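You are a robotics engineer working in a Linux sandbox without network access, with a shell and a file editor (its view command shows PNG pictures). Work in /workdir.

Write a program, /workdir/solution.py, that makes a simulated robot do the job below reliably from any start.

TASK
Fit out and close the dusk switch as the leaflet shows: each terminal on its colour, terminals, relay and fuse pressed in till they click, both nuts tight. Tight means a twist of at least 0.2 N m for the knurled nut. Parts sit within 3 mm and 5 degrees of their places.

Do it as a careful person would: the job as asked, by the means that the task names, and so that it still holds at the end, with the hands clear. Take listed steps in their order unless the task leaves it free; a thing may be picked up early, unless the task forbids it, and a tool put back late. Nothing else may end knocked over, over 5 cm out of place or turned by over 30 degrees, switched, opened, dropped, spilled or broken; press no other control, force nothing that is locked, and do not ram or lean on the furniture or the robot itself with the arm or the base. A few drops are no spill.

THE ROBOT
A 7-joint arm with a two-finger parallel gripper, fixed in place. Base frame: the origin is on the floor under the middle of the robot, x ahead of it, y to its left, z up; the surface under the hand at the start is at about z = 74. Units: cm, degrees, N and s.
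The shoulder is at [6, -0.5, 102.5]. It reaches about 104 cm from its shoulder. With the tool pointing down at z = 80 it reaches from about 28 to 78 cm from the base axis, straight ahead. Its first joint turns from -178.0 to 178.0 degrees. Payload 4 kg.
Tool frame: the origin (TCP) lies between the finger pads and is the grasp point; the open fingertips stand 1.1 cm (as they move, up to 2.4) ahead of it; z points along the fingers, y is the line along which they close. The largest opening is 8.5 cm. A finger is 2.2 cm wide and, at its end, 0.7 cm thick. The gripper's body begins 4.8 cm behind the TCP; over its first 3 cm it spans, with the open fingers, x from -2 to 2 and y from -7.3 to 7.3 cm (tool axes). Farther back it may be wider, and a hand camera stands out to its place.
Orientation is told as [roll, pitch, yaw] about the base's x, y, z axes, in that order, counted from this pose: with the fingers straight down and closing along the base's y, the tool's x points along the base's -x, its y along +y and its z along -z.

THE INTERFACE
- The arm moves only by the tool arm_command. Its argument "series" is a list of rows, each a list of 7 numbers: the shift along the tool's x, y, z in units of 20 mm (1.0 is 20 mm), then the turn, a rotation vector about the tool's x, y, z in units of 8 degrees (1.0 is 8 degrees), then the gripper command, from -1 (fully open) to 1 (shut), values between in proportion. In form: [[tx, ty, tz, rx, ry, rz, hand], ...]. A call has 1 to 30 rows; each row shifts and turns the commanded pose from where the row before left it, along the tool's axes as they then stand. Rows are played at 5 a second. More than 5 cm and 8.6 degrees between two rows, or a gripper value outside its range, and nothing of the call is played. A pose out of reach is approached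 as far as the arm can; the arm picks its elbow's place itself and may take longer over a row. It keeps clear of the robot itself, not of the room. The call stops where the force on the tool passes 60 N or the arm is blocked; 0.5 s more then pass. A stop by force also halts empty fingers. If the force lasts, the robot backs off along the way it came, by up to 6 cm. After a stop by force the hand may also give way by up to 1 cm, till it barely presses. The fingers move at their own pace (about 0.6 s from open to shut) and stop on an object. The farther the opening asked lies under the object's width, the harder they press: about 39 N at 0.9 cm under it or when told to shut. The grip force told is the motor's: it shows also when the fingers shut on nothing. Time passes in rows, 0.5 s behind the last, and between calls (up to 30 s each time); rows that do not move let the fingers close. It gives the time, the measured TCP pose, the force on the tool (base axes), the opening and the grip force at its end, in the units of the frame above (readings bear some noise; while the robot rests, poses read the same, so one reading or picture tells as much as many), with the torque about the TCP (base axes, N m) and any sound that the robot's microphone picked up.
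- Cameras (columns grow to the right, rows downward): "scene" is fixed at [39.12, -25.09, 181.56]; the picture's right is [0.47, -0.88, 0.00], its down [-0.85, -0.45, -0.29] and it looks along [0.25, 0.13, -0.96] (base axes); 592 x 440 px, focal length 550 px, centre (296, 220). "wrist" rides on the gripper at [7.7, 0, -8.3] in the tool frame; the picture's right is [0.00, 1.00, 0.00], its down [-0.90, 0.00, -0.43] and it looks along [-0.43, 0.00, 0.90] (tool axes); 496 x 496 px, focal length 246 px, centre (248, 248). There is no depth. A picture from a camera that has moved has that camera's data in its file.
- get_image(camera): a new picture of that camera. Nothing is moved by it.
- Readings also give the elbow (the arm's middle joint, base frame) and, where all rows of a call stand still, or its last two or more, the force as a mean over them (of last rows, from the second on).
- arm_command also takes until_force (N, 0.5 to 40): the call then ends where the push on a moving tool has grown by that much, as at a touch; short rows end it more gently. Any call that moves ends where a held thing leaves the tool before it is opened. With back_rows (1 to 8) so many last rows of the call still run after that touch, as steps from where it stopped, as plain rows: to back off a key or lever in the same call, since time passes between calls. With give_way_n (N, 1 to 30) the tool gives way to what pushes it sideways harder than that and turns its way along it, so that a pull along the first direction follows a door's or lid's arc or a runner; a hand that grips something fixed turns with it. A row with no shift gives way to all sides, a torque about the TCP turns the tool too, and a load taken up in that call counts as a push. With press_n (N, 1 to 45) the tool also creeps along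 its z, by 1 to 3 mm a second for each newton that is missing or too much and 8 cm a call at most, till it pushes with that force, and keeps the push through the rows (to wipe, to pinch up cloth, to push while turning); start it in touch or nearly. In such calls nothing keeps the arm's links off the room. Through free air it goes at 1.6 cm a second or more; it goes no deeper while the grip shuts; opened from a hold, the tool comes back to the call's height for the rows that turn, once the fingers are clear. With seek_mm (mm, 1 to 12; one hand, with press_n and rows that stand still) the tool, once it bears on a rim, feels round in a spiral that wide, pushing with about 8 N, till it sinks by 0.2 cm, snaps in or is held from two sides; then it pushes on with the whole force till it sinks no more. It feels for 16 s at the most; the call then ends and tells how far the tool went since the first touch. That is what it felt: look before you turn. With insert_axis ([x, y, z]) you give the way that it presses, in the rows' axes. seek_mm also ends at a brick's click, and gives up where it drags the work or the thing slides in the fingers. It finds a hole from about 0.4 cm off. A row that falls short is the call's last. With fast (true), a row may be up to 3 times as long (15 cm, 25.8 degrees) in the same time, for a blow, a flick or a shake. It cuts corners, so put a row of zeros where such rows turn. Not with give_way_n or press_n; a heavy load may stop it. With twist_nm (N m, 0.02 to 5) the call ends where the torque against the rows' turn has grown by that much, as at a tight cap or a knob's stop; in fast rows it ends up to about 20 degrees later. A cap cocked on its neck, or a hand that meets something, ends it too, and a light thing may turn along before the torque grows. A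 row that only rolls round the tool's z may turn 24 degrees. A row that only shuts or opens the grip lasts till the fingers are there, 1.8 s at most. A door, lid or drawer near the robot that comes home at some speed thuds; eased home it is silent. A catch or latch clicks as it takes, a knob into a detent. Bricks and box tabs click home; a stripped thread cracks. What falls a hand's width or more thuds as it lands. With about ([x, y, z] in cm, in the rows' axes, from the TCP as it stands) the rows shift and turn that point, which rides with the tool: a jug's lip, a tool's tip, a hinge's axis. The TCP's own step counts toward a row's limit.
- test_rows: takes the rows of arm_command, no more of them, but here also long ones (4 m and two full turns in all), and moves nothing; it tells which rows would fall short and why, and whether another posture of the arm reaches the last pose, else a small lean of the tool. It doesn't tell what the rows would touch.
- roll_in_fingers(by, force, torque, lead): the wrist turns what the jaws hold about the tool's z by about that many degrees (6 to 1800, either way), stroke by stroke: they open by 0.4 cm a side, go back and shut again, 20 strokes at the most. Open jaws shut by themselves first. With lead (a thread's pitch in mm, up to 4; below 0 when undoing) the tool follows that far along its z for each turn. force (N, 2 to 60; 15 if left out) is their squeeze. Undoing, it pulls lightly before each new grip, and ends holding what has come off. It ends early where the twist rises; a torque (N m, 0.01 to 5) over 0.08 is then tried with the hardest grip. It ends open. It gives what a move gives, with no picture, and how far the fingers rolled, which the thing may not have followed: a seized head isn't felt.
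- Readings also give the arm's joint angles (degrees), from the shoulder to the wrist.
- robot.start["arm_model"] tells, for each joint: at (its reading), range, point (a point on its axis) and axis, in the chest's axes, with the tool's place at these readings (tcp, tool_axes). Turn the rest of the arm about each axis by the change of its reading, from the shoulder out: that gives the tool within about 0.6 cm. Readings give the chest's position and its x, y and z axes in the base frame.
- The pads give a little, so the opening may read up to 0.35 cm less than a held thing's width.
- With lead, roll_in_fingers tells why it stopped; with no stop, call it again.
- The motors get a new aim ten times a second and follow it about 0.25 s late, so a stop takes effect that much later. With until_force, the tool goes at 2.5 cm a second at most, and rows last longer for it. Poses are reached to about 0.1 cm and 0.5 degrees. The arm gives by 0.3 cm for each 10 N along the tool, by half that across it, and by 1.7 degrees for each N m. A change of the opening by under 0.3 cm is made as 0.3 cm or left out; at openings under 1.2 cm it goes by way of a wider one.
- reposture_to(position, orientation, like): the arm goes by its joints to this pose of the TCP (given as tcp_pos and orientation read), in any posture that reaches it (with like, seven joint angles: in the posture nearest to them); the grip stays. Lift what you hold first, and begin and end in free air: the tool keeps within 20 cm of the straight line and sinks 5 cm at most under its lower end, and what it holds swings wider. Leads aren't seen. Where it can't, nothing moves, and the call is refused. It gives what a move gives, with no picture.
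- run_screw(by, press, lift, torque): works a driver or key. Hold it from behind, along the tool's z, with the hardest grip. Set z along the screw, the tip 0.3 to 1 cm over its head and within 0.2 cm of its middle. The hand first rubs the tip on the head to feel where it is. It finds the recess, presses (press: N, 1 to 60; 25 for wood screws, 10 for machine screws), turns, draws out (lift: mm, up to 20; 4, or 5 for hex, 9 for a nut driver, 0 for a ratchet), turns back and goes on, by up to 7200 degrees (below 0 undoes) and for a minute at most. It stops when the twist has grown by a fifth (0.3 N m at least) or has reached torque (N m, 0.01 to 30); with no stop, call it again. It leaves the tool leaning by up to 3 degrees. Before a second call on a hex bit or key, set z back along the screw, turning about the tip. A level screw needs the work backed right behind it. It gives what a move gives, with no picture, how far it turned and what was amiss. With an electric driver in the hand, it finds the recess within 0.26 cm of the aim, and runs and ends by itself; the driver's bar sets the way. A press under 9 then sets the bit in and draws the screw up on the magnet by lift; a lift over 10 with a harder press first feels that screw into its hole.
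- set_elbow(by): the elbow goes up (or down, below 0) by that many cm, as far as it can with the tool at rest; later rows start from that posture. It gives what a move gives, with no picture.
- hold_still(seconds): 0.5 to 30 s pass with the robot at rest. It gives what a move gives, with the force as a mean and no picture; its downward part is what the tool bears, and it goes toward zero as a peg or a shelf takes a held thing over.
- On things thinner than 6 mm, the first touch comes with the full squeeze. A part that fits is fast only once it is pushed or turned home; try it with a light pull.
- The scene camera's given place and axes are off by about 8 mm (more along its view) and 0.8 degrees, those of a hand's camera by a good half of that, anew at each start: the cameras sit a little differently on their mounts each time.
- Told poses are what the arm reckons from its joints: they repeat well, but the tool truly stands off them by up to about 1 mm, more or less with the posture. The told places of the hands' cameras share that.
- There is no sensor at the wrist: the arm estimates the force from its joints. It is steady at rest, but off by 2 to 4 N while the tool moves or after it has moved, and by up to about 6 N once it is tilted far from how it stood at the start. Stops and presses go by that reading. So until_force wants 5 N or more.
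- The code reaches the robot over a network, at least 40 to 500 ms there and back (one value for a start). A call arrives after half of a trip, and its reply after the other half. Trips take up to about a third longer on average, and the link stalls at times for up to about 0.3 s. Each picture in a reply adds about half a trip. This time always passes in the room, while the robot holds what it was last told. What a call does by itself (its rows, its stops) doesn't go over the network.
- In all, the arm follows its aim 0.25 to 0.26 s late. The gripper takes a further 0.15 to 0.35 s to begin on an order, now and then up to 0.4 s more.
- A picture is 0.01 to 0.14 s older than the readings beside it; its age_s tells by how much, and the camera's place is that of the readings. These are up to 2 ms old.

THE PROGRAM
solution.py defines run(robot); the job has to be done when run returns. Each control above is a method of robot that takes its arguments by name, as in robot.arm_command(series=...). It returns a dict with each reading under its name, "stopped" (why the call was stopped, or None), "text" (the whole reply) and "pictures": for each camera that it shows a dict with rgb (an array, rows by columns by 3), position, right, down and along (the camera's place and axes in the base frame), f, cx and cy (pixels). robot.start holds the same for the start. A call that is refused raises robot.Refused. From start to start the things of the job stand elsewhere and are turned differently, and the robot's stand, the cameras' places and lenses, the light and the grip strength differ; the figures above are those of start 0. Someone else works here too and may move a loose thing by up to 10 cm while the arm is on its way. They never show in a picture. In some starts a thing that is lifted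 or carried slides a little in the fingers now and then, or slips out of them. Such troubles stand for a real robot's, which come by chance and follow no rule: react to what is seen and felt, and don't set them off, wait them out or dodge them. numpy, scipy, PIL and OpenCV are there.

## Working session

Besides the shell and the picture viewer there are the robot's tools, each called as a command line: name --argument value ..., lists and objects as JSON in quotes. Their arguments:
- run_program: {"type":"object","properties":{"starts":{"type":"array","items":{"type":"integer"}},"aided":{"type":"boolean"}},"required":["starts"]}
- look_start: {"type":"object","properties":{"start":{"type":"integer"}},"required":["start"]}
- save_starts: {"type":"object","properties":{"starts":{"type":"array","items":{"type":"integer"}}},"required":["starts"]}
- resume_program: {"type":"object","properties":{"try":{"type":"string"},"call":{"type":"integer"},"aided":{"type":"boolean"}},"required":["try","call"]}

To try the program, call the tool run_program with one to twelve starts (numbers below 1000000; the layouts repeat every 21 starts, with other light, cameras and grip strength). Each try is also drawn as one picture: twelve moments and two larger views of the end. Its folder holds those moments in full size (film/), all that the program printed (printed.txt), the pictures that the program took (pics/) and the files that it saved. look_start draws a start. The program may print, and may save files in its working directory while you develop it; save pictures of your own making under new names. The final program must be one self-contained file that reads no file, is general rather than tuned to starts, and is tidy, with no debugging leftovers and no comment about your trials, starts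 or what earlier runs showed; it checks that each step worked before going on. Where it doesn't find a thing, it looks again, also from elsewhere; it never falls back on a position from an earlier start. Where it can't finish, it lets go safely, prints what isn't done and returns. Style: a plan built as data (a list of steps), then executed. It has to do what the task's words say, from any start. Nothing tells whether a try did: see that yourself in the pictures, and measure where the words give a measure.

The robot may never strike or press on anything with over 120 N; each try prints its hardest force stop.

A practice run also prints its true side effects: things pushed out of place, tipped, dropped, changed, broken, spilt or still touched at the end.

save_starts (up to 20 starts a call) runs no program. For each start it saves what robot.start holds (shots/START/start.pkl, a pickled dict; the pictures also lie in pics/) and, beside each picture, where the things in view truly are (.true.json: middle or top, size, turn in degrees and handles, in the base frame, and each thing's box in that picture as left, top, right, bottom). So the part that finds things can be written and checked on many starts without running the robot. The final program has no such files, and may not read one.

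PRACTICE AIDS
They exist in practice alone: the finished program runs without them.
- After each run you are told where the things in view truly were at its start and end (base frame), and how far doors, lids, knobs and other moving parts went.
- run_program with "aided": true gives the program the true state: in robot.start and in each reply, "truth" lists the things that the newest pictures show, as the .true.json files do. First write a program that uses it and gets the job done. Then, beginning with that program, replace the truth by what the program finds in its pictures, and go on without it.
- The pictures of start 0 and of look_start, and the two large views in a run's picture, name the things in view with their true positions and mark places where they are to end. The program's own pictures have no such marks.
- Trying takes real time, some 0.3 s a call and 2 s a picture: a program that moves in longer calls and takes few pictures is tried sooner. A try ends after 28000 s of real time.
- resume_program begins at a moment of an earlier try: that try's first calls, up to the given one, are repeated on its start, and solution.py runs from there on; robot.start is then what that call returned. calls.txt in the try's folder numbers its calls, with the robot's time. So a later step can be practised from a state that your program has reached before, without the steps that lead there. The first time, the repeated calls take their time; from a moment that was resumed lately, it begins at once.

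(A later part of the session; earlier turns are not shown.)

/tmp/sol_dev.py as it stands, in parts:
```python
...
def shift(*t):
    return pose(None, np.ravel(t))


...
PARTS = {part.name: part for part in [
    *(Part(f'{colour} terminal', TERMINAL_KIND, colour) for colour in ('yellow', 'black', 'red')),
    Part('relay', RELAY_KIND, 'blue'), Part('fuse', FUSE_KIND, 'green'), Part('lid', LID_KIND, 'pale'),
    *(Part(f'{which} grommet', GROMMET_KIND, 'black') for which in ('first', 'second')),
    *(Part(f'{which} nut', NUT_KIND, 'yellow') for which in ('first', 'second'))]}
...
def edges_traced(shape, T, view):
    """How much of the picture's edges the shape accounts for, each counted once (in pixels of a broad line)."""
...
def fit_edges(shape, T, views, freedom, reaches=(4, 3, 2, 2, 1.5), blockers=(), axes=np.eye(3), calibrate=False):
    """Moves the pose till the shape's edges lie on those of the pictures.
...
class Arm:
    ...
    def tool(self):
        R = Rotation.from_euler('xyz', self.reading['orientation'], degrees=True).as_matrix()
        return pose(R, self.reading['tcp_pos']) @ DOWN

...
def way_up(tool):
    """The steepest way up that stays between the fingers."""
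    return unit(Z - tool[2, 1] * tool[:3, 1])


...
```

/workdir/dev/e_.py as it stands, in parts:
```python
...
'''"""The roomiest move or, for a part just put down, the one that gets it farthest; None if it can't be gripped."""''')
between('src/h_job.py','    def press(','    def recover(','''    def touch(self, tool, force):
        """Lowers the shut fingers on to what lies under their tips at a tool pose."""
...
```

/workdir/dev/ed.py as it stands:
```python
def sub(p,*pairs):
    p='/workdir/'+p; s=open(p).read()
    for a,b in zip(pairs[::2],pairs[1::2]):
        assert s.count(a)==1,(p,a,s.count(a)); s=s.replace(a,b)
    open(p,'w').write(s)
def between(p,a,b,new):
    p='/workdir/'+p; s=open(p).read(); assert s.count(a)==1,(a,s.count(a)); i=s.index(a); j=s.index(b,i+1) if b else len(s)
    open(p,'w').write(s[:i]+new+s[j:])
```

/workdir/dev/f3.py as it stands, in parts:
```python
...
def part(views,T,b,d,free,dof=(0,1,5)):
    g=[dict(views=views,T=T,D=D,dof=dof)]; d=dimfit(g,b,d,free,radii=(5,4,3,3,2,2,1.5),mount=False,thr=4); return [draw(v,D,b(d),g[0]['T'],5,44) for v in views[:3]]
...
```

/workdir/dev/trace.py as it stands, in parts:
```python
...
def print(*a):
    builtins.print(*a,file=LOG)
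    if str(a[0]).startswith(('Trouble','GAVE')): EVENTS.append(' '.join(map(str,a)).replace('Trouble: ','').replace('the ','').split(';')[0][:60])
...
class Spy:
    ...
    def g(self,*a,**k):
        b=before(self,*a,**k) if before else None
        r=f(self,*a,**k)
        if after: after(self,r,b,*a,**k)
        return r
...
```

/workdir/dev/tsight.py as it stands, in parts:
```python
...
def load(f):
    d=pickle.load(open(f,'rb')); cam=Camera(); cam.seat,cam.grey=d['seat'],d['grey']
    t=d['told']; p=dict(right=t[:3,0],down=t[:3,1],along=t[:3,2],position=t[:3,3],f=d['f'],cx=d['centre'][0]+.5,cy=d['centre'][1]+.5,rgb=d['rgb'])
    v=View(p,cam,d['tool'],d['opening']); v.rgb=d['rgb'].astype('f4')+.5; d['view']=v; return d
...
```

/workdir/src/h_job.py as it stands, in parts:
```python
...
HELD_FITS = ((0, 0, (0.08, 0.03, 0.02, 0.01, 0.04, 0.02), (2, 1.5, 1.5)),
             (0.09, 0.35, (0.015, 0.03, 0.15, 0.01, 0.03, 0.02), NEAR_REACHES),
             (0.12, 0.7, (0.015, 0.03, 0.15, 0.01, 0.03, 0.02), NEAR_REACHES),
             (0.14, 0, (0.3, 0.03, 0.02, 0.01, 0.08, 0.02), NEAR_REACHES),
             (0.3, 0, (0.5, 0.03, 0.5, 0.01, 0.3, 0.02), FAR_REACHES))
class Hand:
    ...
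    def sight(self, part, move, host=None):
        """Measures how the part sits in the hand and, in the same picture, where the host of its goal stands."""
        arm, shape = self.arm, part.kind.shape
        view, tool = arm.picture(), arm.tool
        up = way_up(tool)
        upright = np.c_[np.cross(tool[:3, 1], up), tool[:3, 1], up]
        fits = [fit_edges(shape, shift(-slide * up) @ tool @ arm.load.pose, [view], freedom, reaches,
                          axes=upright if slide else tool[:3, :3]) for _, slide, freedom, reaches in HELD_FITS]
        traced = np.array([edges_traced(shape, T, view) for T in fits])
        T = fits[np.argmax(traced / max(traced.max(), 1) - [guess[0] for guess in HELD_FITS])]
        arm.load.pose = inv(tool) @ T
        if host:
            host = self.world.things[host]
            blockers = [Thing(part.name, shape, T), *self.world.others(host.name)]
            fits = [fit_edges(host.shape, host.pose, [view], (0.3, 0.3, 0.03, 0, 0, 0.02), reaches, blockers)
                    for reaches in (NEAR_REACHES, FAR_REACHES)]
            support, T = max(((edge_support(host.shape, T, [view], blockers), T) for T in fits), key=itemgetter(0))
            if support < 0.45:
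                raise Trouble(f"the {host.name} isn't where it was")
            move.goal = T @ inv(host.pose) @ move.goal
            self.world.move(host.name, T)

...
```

```bash
cd /workdir/dev; cat > e8.py <<'EOF'
from ed import *
sub('src/h_job.py',
"""        T = fits[np.argmax(traced / max(traced.max(), 1) - [guess[0] for guess in HELD_FITS])]
""",
"""        climbs = np.array([max((T - tool @ arm.load.pose)[:3, 3] @ up - 0.3, 0) for T in fits])
        T = fits[np.argmax(traced / max(traced.max(), 1) - [guess[0] for guess in HELD_FITS] - 0.5 * climbs)]
""")
EOF
python3 e8.py
cat > t_.py <<'EOF'
from tsight import *
for f in ['../runs/027_start54/sight_0564.pkl','../runs/029_start75/sight_0900.pkl']:
    d=load(f); v=d['view']; part=PARTS[d['part']]; sh=part.kind.shape; tool=d['tool']; T0=tool@d['before']
    up=way_up(tool); upright=np.c_[np.cross(tool[:3,1],up),tool[:3,1],up]
    fits=[fit_edges(sh,shift(-s*up)@T0,[v],fr,re,axes=upright if s else tool[:3,:3]) for _,s,fr,re in HELD_FITS]
    traced=np.array([edges_traced(sh,T,v) for T in fits])
    climbs=np.array([max((T-T0)[:3,3]@up-.3,0) for T in fits])
    print(traced/traced.max()-[g[0] for g in HELD_FITS], climbs, traced/traced.max()-[g[0] for g in HELD_FITS]-.5*climbs)
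EOF
python3 t_.py; cd ..; cat src/e_find.py
```

```text
[0.71 0.66 0.43 0.6  0.7 ] [0.   0.   0.   0.   0.37] [0.71 0.66 0.43 0.6  0.52]
[0.69 0.67 0.45 0.57 0.7 ] [0.   0.   0.   0.   0.37] [0.69 0.67 0.45 0.57 0.52]
# ----------------------------------------------------------------------------- finding things in pictures
GRID = 0.4
GRID_POINTS = np.stack(np.meshgrid(np.arange(24, 104, GRID), np.arange(-90, 56, GRID), [0.0], indexing='ij'), -1)[:, :, 0]
FACES = (np.eye(4), turn(X, 90), turn(Y, 90))
CUBE_TURNS = [pose(R) for R in Rotation.create_group('O').as_matrix()]
COLLAR_HEIGHT = 3.6
RANDOM = np.random.default_rng(0)

# The searches for a part's pose: whether it lies level, whether edges count, and the merits that end the searching.
SEARCHES = ((True, False, 0.25, 1.05), (False, False, 0.25, 0.95), (True, False, 0.25, 0.95), (False, False, 0.5, 0.88),
            *[(False, True, 0.55, 0.85)] * 3)


def top_view(views, colour, height, blockers=()):
    """A map of one colour on a level plane, as the mean over the pictures; NaN where none shows the place."""
    points = GRID_POINTS + height * Z
    total, count = np.zeros((2, *points.shape[:2]))
    for view in views:
        pixels = view.pixels(points)
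        steep = view.eye[2] - height > 0.5 * np.linalg.norm(points - view.eye, axis=2)
        seen = view.shows(pixels) & steep
        for thing in blockers:
            seen &= sample(shadow(view, thing.shape.corners, thing.pose), pixels, cv2.INTER_NEAREST) == 0
        total += sample(view.tint(colour), pixels) * seen
        count += seen
    return np.where(count > 0, total / np.maximum(count, 1), np.nan)


def shadow(view, corners, T):
    """The mask of a convex thing in a picture."""
    mask = np.zeros_like(view.free)
    points = apply(T, corners)
    points = points[apply(inv(view.pose), points)[:, 2] > 1]
    if len(points):
        cv2.fillConvexPoly(mask, cv2.convexHull(np.round(8 * view.pixels(points)).astype(np.int32)), 1, shift=3)
    return mask


def peaks(field, apart, least):
    """Grid indices of the highest local maxima of a map."""
    found = np.argwhere((field == ndimage.maximum_filter(field, int(2 * apart / GRID) | 1)) & (field > least))
    kept = []
    for index in sorted(map(tuple, found), key=lambda index: -field[index]):
        if all(np.hypot(*np.subtract(index, other)) * GRID > apart for other in kept):
            kept.append(index)
    return kept


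def find_rectangles(field, size, count=3):
    """Places and yaws at which a rectangle of that size stands out most from a map."""
    field = np.nan_to_num(field, nan=-0.3).astype(np.float32)
    reach = int((np.hypot(*size) / 2 + 2.5) / GRID)
    u, v = np.mgrid[-reach:reach + 1, -reach:reach + 1] * GRID
    yaws, scores = np.arange(0, 180, 4), []
    for c, s in zip(np.cos(np.radians(yaws)), np.sin(np.radians(yaws))):
        outside = np.maximum(np.abs(c * u + s * v) - size[0] / 2, np.abs(c * v - s * u) - size[1] / 2)
        inner, ring = outside < 0, (outside > 0) & (outside < 2)
        kernel = (inner / inner.sum() - ring / ring.sum()).astype(np.float32)
        scores.append(cv2.filter2D(field, -1, kernel, borderType=cv2.BORDER_REPLICATE))
    best, which = np.max(scores, axis=0), np.argmax(scores, axis=0)
    return [(*GRID_POINTS[index][:2], yaws[which[index]]) for index in peaks(best, 3, 0.5)[:count]]


def best_fit(shape, guesses, views, freedom=FLAT, blockers=()):
    """The best borne out of the poses fitted from several guesses, and its support."""
    fits = [fit_edges(shape, T, views, freedom, (9, 7, 5, 4, 3, 2, 2, 1.5), blockers) for T in guesses]
    return max(((edge_support(shape, T, views, blockers), T) for T in fits), key=itemgetter(0), default=(0, None))


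def shifted_guesses(shape, T, view):
    """The shifts of a large thing, by a few cm, at which its edges run best along those of a picture."""
    points, tangents = shape.seen_from(apply(inv(T), view.eye))
    points, ahead = apply(T, points[::2]), apply(T, (points + 0.1 * tangents)[::2])
    angles = 2 * np.arctan2(*(view.pixels(ahead) - view.pixels(points)).T[::-1])
    steps = np.arange(-4.4, 4.5, 0.2)
    shifts = np.array(list(itertools.product(steps, steps, range(-2, 3))))
    grain, wanted = cv2.GaussianBlur(view.grain, (0, 0), 2), np.c_[np.cos(angles), np.sin(angles)]
    scores = [np.tensordot(sample(grain, view.pixels(points + some[:, None])), wanted) for some in np.split(shifts, len(steps))]
    return [shift(shifts[k]) @ T for k in np.argsort(-np.concatenate(scores))[:6]]


def fit_from_all_sides(shape, guesses, views, blockers, calibrate):
    """The pose of a large thing on the table near one of some guesses, fitted to each picture and then to all of them.

    With calibrate, the differences between the pictures' own fits give the camera's seat.
    """
    fits = max(([best_fit(shape, shifted_guesses(shape, guess, view), [view], (3, 3, 1, 0.02, 0.02, 0.5), blockers)
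                 for view in views] for guess in guesses), key=lambda fits: sum(support for support, _ in fits))
    best = max(fits, key=itemgetter(0))[1]
    x, y = best[:2, 3]
    if calibrate:
        rows = np.concatenate([np.c_[X, Y, -view.pose[:3, :3]] for view in views])
        x, y, *offset = np.linalg.lstsq(rows, np.ravel([T[:3, 3] - TABLE * Z for _, T in fits]), rcond=None)[0]
        views[0].camera.seat = views[0].camera.seat @ shift(offset)
    return fit_edges(shape, flat_pose(x, y, TABLE, heading(best[:3, 0])), views, (3, 3, 0.05, 0, 0, 0.5),
                     (6, 4, 3, 2, 2, 1.5), blockers, calibrate=calibrate)


def find_leaflet(views):
    """How well the leaflet is borne out and its pose, by its pale sheet, which faces the robot and leans back."""
    across, up = (g.ravel() for g in np.meshgrid(np.linspace(-23.5, 23.5, 29), np.linspace(-3.6, 21, 12)))
    inside = (np.abs(across) < 21) & (up > 0)
    weights = np.where(inside, 1 / inside.sum(), -1 / (~inside).sum())
    places = np.array(list(itertools.product(np.arange(60, 102, 1.5), np.arange(-60, 30, 1.5), [TABLE + 0.1])))
    guesses = []
    for yaw in range(-110, -69, 5):
        stance = turn(Z, yaw) @ turn(X, -30)
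        spots = places[:, None] + apply(stance, np.outer(across, X) + np.outer(up, Z))
        scores = sum(sample(view.tint('pale'), view.pixels(spots)) @ weights for view in views) / len(views)
        guesses.append((scores.max(), shift(places[scores.argmax()]) @ stance))
    return best_fit(LEAFLET, [T for _, T in sorted(guesses, key=itemgetter(0))[-3:]], views, (3, 3, 1, 0.03, 0.03, 0.5))


def find_blobs(views, colour, world, levels, blockers):
    """Spots at some levels over the table where a small thing of that colour may lie, the likeliest first."""
    heights, fields = TABLE + np.array(levels), []
    for height in heights:
        seen = top_view(views, colour, height, blockers)
        here = ndimage.gaussian_filter(np.nan_to_num(seen, nan=-1), 0.45 / GRID)
        around = ndimage.gaussian_filter(np.nan_to_num(seen, nan=0), 3 / GRID)
        fields.append((here - 2 * np.maximum(around + 0.6, 0)) - 9 * ~world.at_work(GRID_POINTS))
    return [GRID_POINTS[index] + heights[np.argmax(fields, axis=0)[index]] * Z
            for index in peaks(np.max(fields, axis=0), 1.6, -0.7)]


def coverage(kind, rotations, places, views, colour):
    """For many poses: the body's area in the pictures that has the colour, less the area that hasn't."""
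    points, normals = kind.skin
    points = np.einsum('nij,mj->nmi', rotations, points) + places[:, None]
    total = 0
    for view in views:
        facing = np.maximum(unit(view.eye - places[0]) @ rotations @ normals.T, 0)
        total = total + (sample(view.tint(colour), view.pixels(points)) * facing).sum(1)
    return total / len(views)


def alignment(kind, rotations, places, views, blur):
    """For many poses: how well the body's edges in sight run along edges of the blurred pictures."""
    ends = outline(kind.body)
    local = np.concatenate([ends[:, 0] + k * (ends[:, 1] - ends[:, 0]) for k in (0.2, 0.5, 0.8)])
    faces = np.sign(local) * (np.abs(local) > kind.body[3:6] - 0.001)
    points, ahead = (np.einsum('nij,mj->nmi', rotations, p) + places[:, None] for p in (local, np.tile(ends[:, 1], (3, 1))))
    total = 0
    for view in views:
        seen = ((unit(view.eye - places[0]) @ rotations)[:, None] * faces > 0).any(2)
        pixels = view.pixels(points)
        angles = 2 * np.arctan2(*(view.pixels(ahead) - pixels).T[::-1]).T
        grain = sample(cv2.GaussianBlur(view.grain, (0, 0), blur), pixels)
        total = total + (seen * (grain[..., 0] * np.cos(angles) + grain[..., 1] * np.sin(angles))).mean(1)
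    return total / len(views)


def evolve(rotations, places, merits, spreads, give):
    """The best of many poses after rounds in which the better ones are kept and varied by less and less."""
    count = len(places) // 25
    for spread in spreads:
        best = np.argsort(-merits(rotations, places, spread))[:count]
        parents = np.r_[best, RANDOM.choice(best, 9 * count)]
        noise = RANDOM.normal(size=(len(parents), 6)) * spread * give * (np.arange(len(parents)) >= count)[:, None]
        rotations = Rotation.from_rotvec(noise[:, 3:]).as_matrix() @ rotations[parents]
        places = places[parents] + noise[:, :3]
    return pose(rotations[0], places[0])


def rough_pose(kind, spot, views, colour, face, leaning, by_edges):
    """A random search for the pose, on a face or leaning, in which the body covers most of its colour.

    With by_edges the search is wider and also goes by the body's edges, for places where the colour is unclear.
    """
    def merits(rotations, places, spread):
        edges = 30 * alignment(kind, rotations, places, views, 1.2 + 9 * spread) if by_edges else 0
        return coverage(kind, rotations, places, views, colour) + edges

    count = 1500 if by_edges else 600
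    rotations = Rotation.from_rotvec(RANDOM.normal(size=(count, 3)) * (0.4, 0.4, 0) * leaning).as_matrix()
    rotations = rotations @ spin(Z, RANDOM.uniform(0, 2 * np.pi, count)) @ face[:3, :3]
    places = spot + RANDOM.normal(size=(count, 3)) * (0.4, 0.4, 0.6) * (1.5 if by_edges else 1)
    return evolve(rotations, places, merits, (0.3, 0.22, 0.16, 0.11, 0.08, 0), (1, 1, 1, leaning, leaning, 1))


def rough_lid(collar, views):
    """A random search for the way the lid leans, with its collar near a spot."""
    def merits(rotations, collars, spread):
        return alignment(LID_KIND, rotations, collars - COLLAR_HEIGHT * rotations[:, :, 2], views, 1.2 + 18 * spread)

    rotations = Rotation.from_rotvec(RANDOM.normal(size=(3000, 3)) * (0.6, 0.6, 0)).as_matrix()
    rotations = rotations @ spin(Z, RANDOM.uniform(0, np.pi, 3000))
    collars = collar + RANDOM.normal(size=(3000, 3)) * (0.4, 0.4, 0.8)
    return evolve(rotations, collars, merits, (0.2, 0.14, 0.1, 0.07, 0.05, 0), (3, 3, 3, 1, 1, 1)) @ shift(-COLLAR_HEIGHT * Z)


def fit_lid(collars, views):
    """How well the lid is borne out and its pose, with its collar at one of some spots; it may lie askew."""
    freedom, collar = (2, 2, 2, 0.3, 0.3, 0.5), shift(COLLAR_HEIGHT * Z)
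    guesses = [flat_pose(x, y, TABLE + height, yaw) for x, y, _ in collars for height in (1.5, 4.7) for yaw in range(0, 180, 20)]
    best = best_fit(LID, guesses + [rough_lid(spot, views) for spot in collars], views, freedom)
    for _ in range(60):
        if 0 < best[0] < 0.6:
            guess = nudge(best[1] @ collar, RANDOM.normal(size=6) * (0.5, 0.5, 1, 0.2, 0.2, 0.3)) @ inv(collar)
            best = max(best, best_fit(LID, [guess], views, freedom), key=itemgetter(0))
    return best


def colour_support(kind, T, views, colour):
    """How well the body's outline parts the colour from its surroundings (-1 to 1)."""
    corners, scores = outline(kind.body)[:, 0], []
    for view in views:
        inside = shadow(view, corners, T) & view.free
        ring = shadow(view, corners * (1 + 0.4 / kind.body[3:6]), T) & view.free & ~inside
        if inside.sum() > 20 and ring.sum() > 20:
            scores.append((view.tint(colour)[inside > 0].mean() - view.tint(colour)[ring > 0].mean()) / 2)
    return np.mean(scores) if scores else -1


def areas_in_sight(kind, T, views, blockers):
    """For each picture and each point of the body's skin, how much area is to be seen there."""
    points, normals = apply(T, kind.skin[0]), kind.skin[1] @ T[:3, :3].T
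    return np.array([np.maximum(normals @ unit(view.eye - T[:3, 3]), 0) * in_sight(view, points, blockers) for view in views])


def skin_support(kind, T, views, colour, blockers):
    """How much of the colour the pictures show on that part of the body which nothing hides (-1 to 1)."""
    tints = [sample(view.tint(colour), view.pixels(apply(T, kind.skin[0]))[None])[0] for view in views]
    areas = areas_in_sight(kind, T, views, blockers)
    return np.vdot(tints, areas) / max(areas.sum(), 1)


def arrow_contrast(T, views):
    """How clearly the pictures that show a relay's top show the pale arrow where it should be (about 1 if they do)."""
    arrow = apply(T, [(x, y, RELAY.high[2]) for x, y in ((0, 0.2), (0, 0.4), (0, 0.6), (-0.25, 0.2), (0.25, 0.2))])
    beside = apply(T, [(x, 0.62, RELAY.high[2]) for x in (-0.75, -0.6, -0.45, 0.45, 0.6, 0.75)])
    contrasts = [np.subtract(*(np.log(sample(view.rgb, view.pixels(points)[None])[0, :, 0] + 10).mean() for points in (arrow, beside)))
                 for view in views if T[:3, 2] @ unit(view.eye - T[:3, 3]) > 0.55]
    return np.mean(contrasts) if contrasts else 0


def ways_round(kind, T):
    """T and the other poses, each once, in which the part's body is turned by right angles from it."""
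    poses = [T]
    for cube in CUBE_TURNS:
        if not any(kind.same(T @ cube, other, 1, 20) for other in poses):
            poses.append(T @ cube)
    return poses


def laid_level(kind, T, world):
    """The pose nearest to T in which the part rests squarely on the table, a board or something in the case."""
    T = turn_onto(T, Z)
    if world.over_case(T[:3, 3]):
        return T
    return shift(0, 0, world.ground(T[:3, 3]) - apply(T, kind.shape.corners)[:, 2].min()) @ T


def refit(kind, colour, guess, views, world, ignore=(), freedom=FREE):
    """How well the pictures bear out a part near a guessed pose (about 1 when right), and its fitted pose."""
    blockers = [thing for thing in world.others(*ignore) if thing.name not in ('leaflet', 'closing board')
                and np.linalg.norm(thing.pose[:3, 3] - guess[:3, 3]) < thing.shape.radius + 10]
    T = fit_edges(kind.shape, guess, views, freedom, (5, 4, 3, 2, 1.5), blockers)
    covered = world.fitted if kind is LID_KIND else ()
    floating = abs(world.clearance(kind.shape, T, (*ignore, *covered)))
    if world.over_case(T[:3, 3]):
        coloured = min(0.35, 0.25 + 0.5 * skin_support(kind, T, views, colour, blockers))
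    else:
        coloured = 0.6 * colour_support(kind, T, views, colour)
    shown = (areas_in_sight(kind, T, views, blockers).sum(1) / (areas_in_sight(kind, T, views, ()).sum(1) + 0.1)).max()
    doubt = 0.3 * np.clip(floating - 0.2, 0, 1) + max(0.5 - shown, 0)
    return 0.8 * edge_support(kind.shape, T, views, blockers) + coloured - doubt, T


def prefer_level(kind, colour, found, views, world, ignore=()):
    """A found merit and pose, or those of the level pose next to it if the pictures bear that out as well."""
    merit, T = found
    if gap(T, turn_onto(T, Z))[1] < 30:
        level = max((refit(kind, colour, guess, views, world, ignore, LEVEL) for guess in
                     (turn_onto(T, Z), laid_level(kind, T, world))), key=itemgetter(0))
        if level[0] > merit - 0.04:
            return level
    return found


def best_way_round(kind, colour, T, views, world, ignore=()):
    """T, unless the pictures clearly speak for the part lying another way round."""
    given, *others = (refit(kind, colour, guess, views, world, ignore) for guess in ways_round(kind, T))
    other = max(others, key=itemgetter(0))
    if other[0] > given[0] + 0.06:
        T = prefer_level(kind, colour, other, views, world, ignore)[1]
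    if kind is RELAY_KIND and arrow_contrast(T @ turn(Z, 180), views) > arrow_contrast(T, views) + 0.4:
        T = T @ turn(Z, 180)
    return T


def locate(kind, colour, spot, views, world, ignore=()):
    """Like refit for a part in any pose near a spot; also tells the lead over the best other way round."""
    fits = []

    def fit(guess, level):
        fits.append(refit(kind, colour, laid_level(kind, guess, world) if level else guess, views, world, ignore))
        return fits[-1]

    for level, by_edges, hopeless, sure in SEARCHES:
        _, rough = max((fit(rough_pose(kind, spot, views, colour, face, not level, by_edges), level) for face in FACES),
                       key=itemgetter(0))
        guesses = ways_round(kind, rough)
        cover = coverage(kind, np.array(guesses)[:, :3, :3], np.array(guesses)[:, :3, 3], views, colour)
        for T in itertools.compress(guesses, cover >= cover.max() - 0.5 * abs(cover.max())):
            fit(T, level)
        for _ in range(8):
            merit, T = max(fits, key=itemgetter(0))
            if 0.45 < merit < 0.9:
                fit(nudge(T, RANDOM.normal(size=6) * (0.25, 0.25, 0.15, 0.1, 0.1, 0.2)), level)
        merit, T = max(fits, key=itemgetter(0))
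        if not hopeless < merit < sure:
            break
    lead = merit - max([m for m, other in fits if not kind.same(T, other, 1, 30)], default=0)
    return *prefer_level(kind, colour, (merit, T), views, world, ignore), lead
```

```bash
cd /workdir; cat src/f_scout.py
```

```text
# ----------------------------------------------------------------------------- looking around
LEVEL_ROLLS = (-20, 0, 20, 160, 180, 200)
CLOSE_SIDES = ((180, 30), (65, 30), (295, 30), (0, 30), (125, 45), (235, 45), (180, 5))
CASE_SIDES = ((180, 30, 300), (90, 22, 40), (0, 10, 130), (270, 22, 220))
BOARDS = {'electrics board': ELECTRICS_BOARD, 'closing board': CLOSING_BOARD}


class Scout:
    """Finds the things of the job with the hand camera and keeps the world up to date."""

    def __init__(self, arm):
        self.arm, self.world = arm, arm.world
        self.bays = {}
        self.record = None

    def pictures(self, *looks):
        views = [view for view in (self.arm.look(*look) for look in looks) if view]
        if not views:
            raise Trouble('the arm has no free way to a view')
        return views

    def assembly(self):
        """The shape of the case with what has been fitted to it."""
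        shapes = [(CASE, np.zeros(3)), *((PARTS[name].kind.shape, seat[:3, 3]) for name, seat in self.world.fitted.items())]
        return Shape(np.concatenate([shape.solids + np.r_[place, 0, 0, 0, 0] for shape, place in shapes]),
                     [shape.edges + place for shape, place in shapes], spacing=CASE.spacing)

    def track(self, name, views):
        """Whether the pictures show a large thing about where it was; a small shift is followed."""
        thing = self.world.things.get(name)
        if not thing:
            return False
        support, T = best_fit(thing.shape, [thing.pose], views, blockers=self.world.others(name))
        if support < 0.4 or np.greater(gap(T, thing.pose), (1, 4)).any():
            return False
        if np.greater(gap(T, thing.pose), (0.2, 1)).any():
            self.world.move(name, T)
        return True

    def follow_case(self, views):
        """Measures the case in the pictures of a part that is in it, so that both share the same errors."""
        shape, loose = self.assembly(), self.world.loose()
        T = fit_edges(shape, self.world.things['case'].pose, views, LEVEL, (6, 4, 3, 2, 1.5), loose)
        if edge_support(shape, T, views, loose) > 0.5:
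            self.world.move('case', T)

    def find_case(self):
        """Finds the leaflet and the case from afar, then measures the case from close by."""
        for y in (-12, 10, -34):
            views = self.pictures(((66, y, TABLE), 180, 28, 46, LEVEL_ROLLS), ((78, y, TABLE), 180, 42, 46, LEVEL_ROLLS))
            if not self.bays:
                self.arm.camera.balance(views[:1], GRID_POINTS[20:130:3, ::3].reshape(-1, 3) + TABLE * Z)
            support, T = find_leaflet(views)
            if support > 0.4:
                self.world.put('leaflet', LEAFLET, T)
            pale = top_view(views[:1], 'pale', TABLE + 1.5, self.world.others('case', *PARTS, *BOARDS))
            guesses = [flat_pose(x, y, TABLE, yaw + quarter) for x, y, yaw in find_rectangles(pale, (17, 13.6))
                       for quarter in (0, 90, 180, 270)]
            support, T = best_fit(self.assembly(), guesses, views[:1], blockers=self.world.loose())
            if support > 0.35 and self.measure_case(T):
                return
        raise Trouble("the case wasn't found")

    def view_case(self):
        """Pictures of the case from four sides."""
        middle = self.world.things['case'].pose[:3, 3] + 2 * Z
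        return self.pictures(*((middle, bearing, slant, 22, (roll - 20, roll, roll + 20)) for bearing, slant, roll in CASE_SIDES))

    def record_case(self, views=None):
        """Keeps pictures of the case as it is now, to tell later what has fallen into it."""
        self.record = Thing('case', CASE, self.world.things['case'].pose, views or self.view_case())

    def measure_case(self, T):
        """Fits the case and the camera's seat to pictures from four sides, and reads the bays' colours."""
        earlier = dict(self.world.things), self.world.middle, self.arm.camera.seat
        guesses = [T @ half for half in HALF_TURNS]
        if self.bays:
            guesses = [min(guesses, key=lambda guess: gap(guess, self.world.things['case'].pose)[1])]
        self.world.put('case', CASE, guesses[0])
        self.world.middle = T[:3, 3]
        views, shape, loose = self.view_case(), self.assembly(), self.world.loose()
        T = fit_from_all_sides(shape, guesses, views, loose, calibrate=not self.bays)
        if len(views) < 3 or min(edge_support(shape, T, [view], loose) for view in views) < 0.42:
            self.world.things, self.world.middle, self.arm.camera.seat = earlier
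            return False
        self.world.move('case', T)
        if not self.bays:
            self.record_case(views)
            bare_table = T[:3, 3] + np.array(list(itertools.product((-16, -14, -12, 12, 14, 16), range(-7, 8), [0])))
            self.arm.camera.balance(views, bare_table, self.world.others())
            self.bays = max((dict(zip(order, BAYS_X)) for order in itertools.permutations(('yellow', 'black', 'red'))),
                            key=lambda bays: sum(self.mark_support(colour, x, views) for colour, x in bays.items()))
        return True

    def mark_support(self, colour, x, views):
        """How much of a colour the floor shows on both sides of a bay."""
        case = self.world.things['case']
        points = apply(case.pose, [(x + dx, y, FLOOR + 0.05) for dx in (-0.3, 0, 0.3) for y in (-2.5, -2.2, 2.2, 2.5)])
        return sum(sample(view.tint(colour), view.pixels(points)[None])[0] @ in_sight(view, points, [case]) for view in views)

    def lid_sightings(self, views):
        """Fits of the lid: lying flat, by its pale top; then anyhow, by its dark collar, also on the case."""
        pale = top_view(views, 'pale', TABLE + 3.4, self.world.others(*PARTS, *BOARDS))
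        for x, y, yaw in find_rectangles(pale, (14, 9)):
            yield best_fit(LID, [flat_pose(x, y, TABLE + z, yaw) for z in (0, BOARD_TOP)], views, (3, 3, 0.5, 0.02, 0.02, 0.5))
        yield fit_lid(find_blobs(views, 'black', self.world, range(2, 9), ())[:8], views)
        views = self.pictures(*((self.world.middle + 4 * Z, bearing, slant, 30) for bearing, slant, _ in CASE_SIDES))
        collars = find_blobs(views, 'black', self.world, range(4, 11), ())
        yield fit_lid([spot for spot in collars if np.linalg.norm(spot - self.world.middle) < 17][:8], views)

    def find_lid(self, views):
        self.world.things.pop('lid', None)
        for support, T in self.lid_sightings(views):
            if support > 0.45 and self.world.at_work(T[:3, 3]) and abs(self.world.clearance(LID, T, BOARDS)) < 2.5:
                self.world.put('lid', LID, T)
                if self.inspect(PARTS['lid']):
                    return True
        return False

    def find_boards(self, views):
        places = find_rectangles(top_view(views, 'board', TABLE + BOARD_TOP, self.world.others(*PARTS, *BOARDS)), (22, 28), 4)
        for name in BOARDS:
            if not self.track(name, views):
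                self.world.things.pop(name, None)
        for name, shape in BOARDS.items():
            if name not in self.world.things:
                taken = [self.world.things[other].pose[:2, 3] for other in BOARDS if other in self.world.things]
                guesses = [flat_pose(x, y, TABLE, yaw + half) for x, y, yaw in places for half in (0, 180)
                           if all(np.linalg.norm(other - (x, y)) > 20 for other in taken)]
                support, T = best_fit(shape, guesses, views, blockers=self.world.others())
                if support > 0.45:
                    self.world.put(name, shape, T)

    def close_ups(self, spot, distance=17):
        """Pictures of a spot from one side after another."""
        for bearing, slant in CLOSE_SIDES:
            view = self.arm.look(spot, heading(spot) + bearing, slant, distance)
            if view and in_sight(view, spot[None] + 1.2 * unit(view.eye - spot), self.world.others(*PARTS))[0]:
                yield view

    def inspect(self, part):
        """Measures a part anew from close by; it is struck from the world if it isn't near its last place."""
        guess, kind, views = self.world.things[part.name].pose, part.kind, []
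        middle = apply(guess, kind.body[:3])
        for view in self.close_ups(middle, 14 + 2 * kind.body[3:6].max()):
            views.append(view)
            if len(views) >= 2:
                found = refit(kind, part.colour, guess, views, self.world, [part.name])
                merit, T = prefer_level(kind, part.colour, found, views, self.world, [part.name])
                if merit > (0.72 if kind is LID_KIND or self.world.over_case(middle) else 0.85) and kind.same(T, guess, 1, 15):
                    if kind is not LID_KIND:
                        T = best_way_round(kind, part.colour, T, views, self.world, [part.name])
                    self.world.put(part.name, kind.shape, T, views)
                    if self.world.over_case(middle):
                        self.follow_case(views)
                    return True
            if len(views) >= 3:
                break
        del self.world.things[part.name]
        return part.name != 'lid' and self.identify(part.colour, middle, views) and part.name in self.world.things

    def identify(self, colour, spot, views=()):
        """Looks which missing part of that colour lies at a spot, and puts it into the world."""
        wanted = {part.kind: part for part in reversed(self.world.missing()) if part.colour == colour}
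        views, more = list(views), self.close_ups(spot)
        merit = 0
        while view := next(more, None):
            views.append(view)
            if len(views) >= 3:
                (merit, T, lead), kind = max(((locate(kind, colour, spot, views, self.world), kind) for kind in wanted),
                                             key=lambda found: found[0][0])
                if merit < 0.6 or (merit > 0.85 and lead > 0.06) or len(views) >= 6:
                    break
        if merit < 0.78 or any(np.linalg.norm(thing.pose[:3, 3] - T[:3, 3]) < 1 for thing in self.world.others()):
            return False
        self.world.put(wanted[kind].name, kind.shape, T, views)
        return True

    def seems_gone(self, part, views):
        """Whether the pictures that show a small part's place show nothing of its colour there."""
        points = apply(self.world.things[part.name].pose, part.kind.skin[0] * 0.7)
        shown = [sample(view.tint(part.colour), view.pixels(points)[None]).mean() for view in views
                 if in_sight(view, points[::20], self.world.others(part.name)).all()]
        return bool(shown) and max(shown) < -0.4

    def search_rounds(self):
        """Looks at the table: on both sides of the case first, then at its front, from other sides and farther off."""
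        centre = self.world.things['case'].pose[:3, 3]
        front = np.r_[40, centre[1:]]
        yield [(centre + y * Y + 2 * X, bearing, 14, 36, rolls) for y in (25, -25)
               for bearing, rolls in ((200, (80, 90, 100)), (160, (260, 270, 280)))]
        yield [(centre + 25 * Y, 130, 25, 30), *((front + y * Y, 0, 10, 30) for y in (28, 0, -28)), (centre - 25 * Y, 230, 25, 30)]
        yield [(centre + (x, y, 0), 180 + 2 * y, 20, 30) for x in (-18, 12) for y in (40, 14, -14, -40)]

    def clues(self, views, levels, blockers):
        """Colours of missing parts with spots where they show, for as long as such parts are missing."""
        for colour in dict.fromkeys(part.colour for part in self.world.missing() if part.name != 'lid'):
            for spot in find_blobs(views, colour, self.world, levels, blockers)[:6]:
                if (any(part.colour == colour for part in self.world.missing())
                        and all(np.linalg.norm(thing.pose[:3, 3] - spot) > 1.6 for thing in self.world.loose())):
                    yield colour, spot

    def search_case(self):
        """Looks for missing parts in and on the case, by what has changed there since its last pictures."""
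        case, views = self.world.things['case'], []
        now = case.pose if np.greater(gap(case.pose, self.record.pose), (0.4, 2)).any() else self.record.pose
        for earlier in self.record.views:
            with contextlib.suppress(NoWay):
                self.arm.travel(now @ inv(self.record.pose) @ earlier.tool)
                views.append(self.arm.picture())
                views[-1].discount(earlier, self.record.pose, now)
        levels = (0.8, 1.6, 7.4) if 'lid' in self.world.fitted else np.arange(0.8, 5.7, 0.8)
        for colour, spot in self.clues(views, levels, ()):
            if np.linalg.norm(spot - case.pose[:3, 3]) < 14:
                self.identify(colour, spot, views)

    def survey(self):
        """Makes sure that the world knows where everything is; the hand stays high till the lid is found."""
        if not self.bays:
            self.find_case()
        for looks in self.search_rounds():
            views = self.pictures(*looks)
            if not ('lid' in self.world.fitted or self.track('lid', views) or self.find_lid(views)):
                continue
            if not self.track('case', views):
                self.find_case()
            self.find_boards(views)
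            for thing in self.world.loose():
                if thing.name != 'lid' and self.seems_gone(PARTS[thing.name], views):
                    self.inspect(PARTS[thing.name])
            tall = [thing for thing in self.world.others() if thing.name in ('case', 'lid', 'leaflet')]
            for colour, spot in self.clues(views, (0.9, 1.7, 2.5), tall):
                self.identify(colour, spot)
            if self.world.missing():
                self.search_case()
            if not self.world.missing() and BOARDS.keys() <= self.world.things.keys():
                return
```

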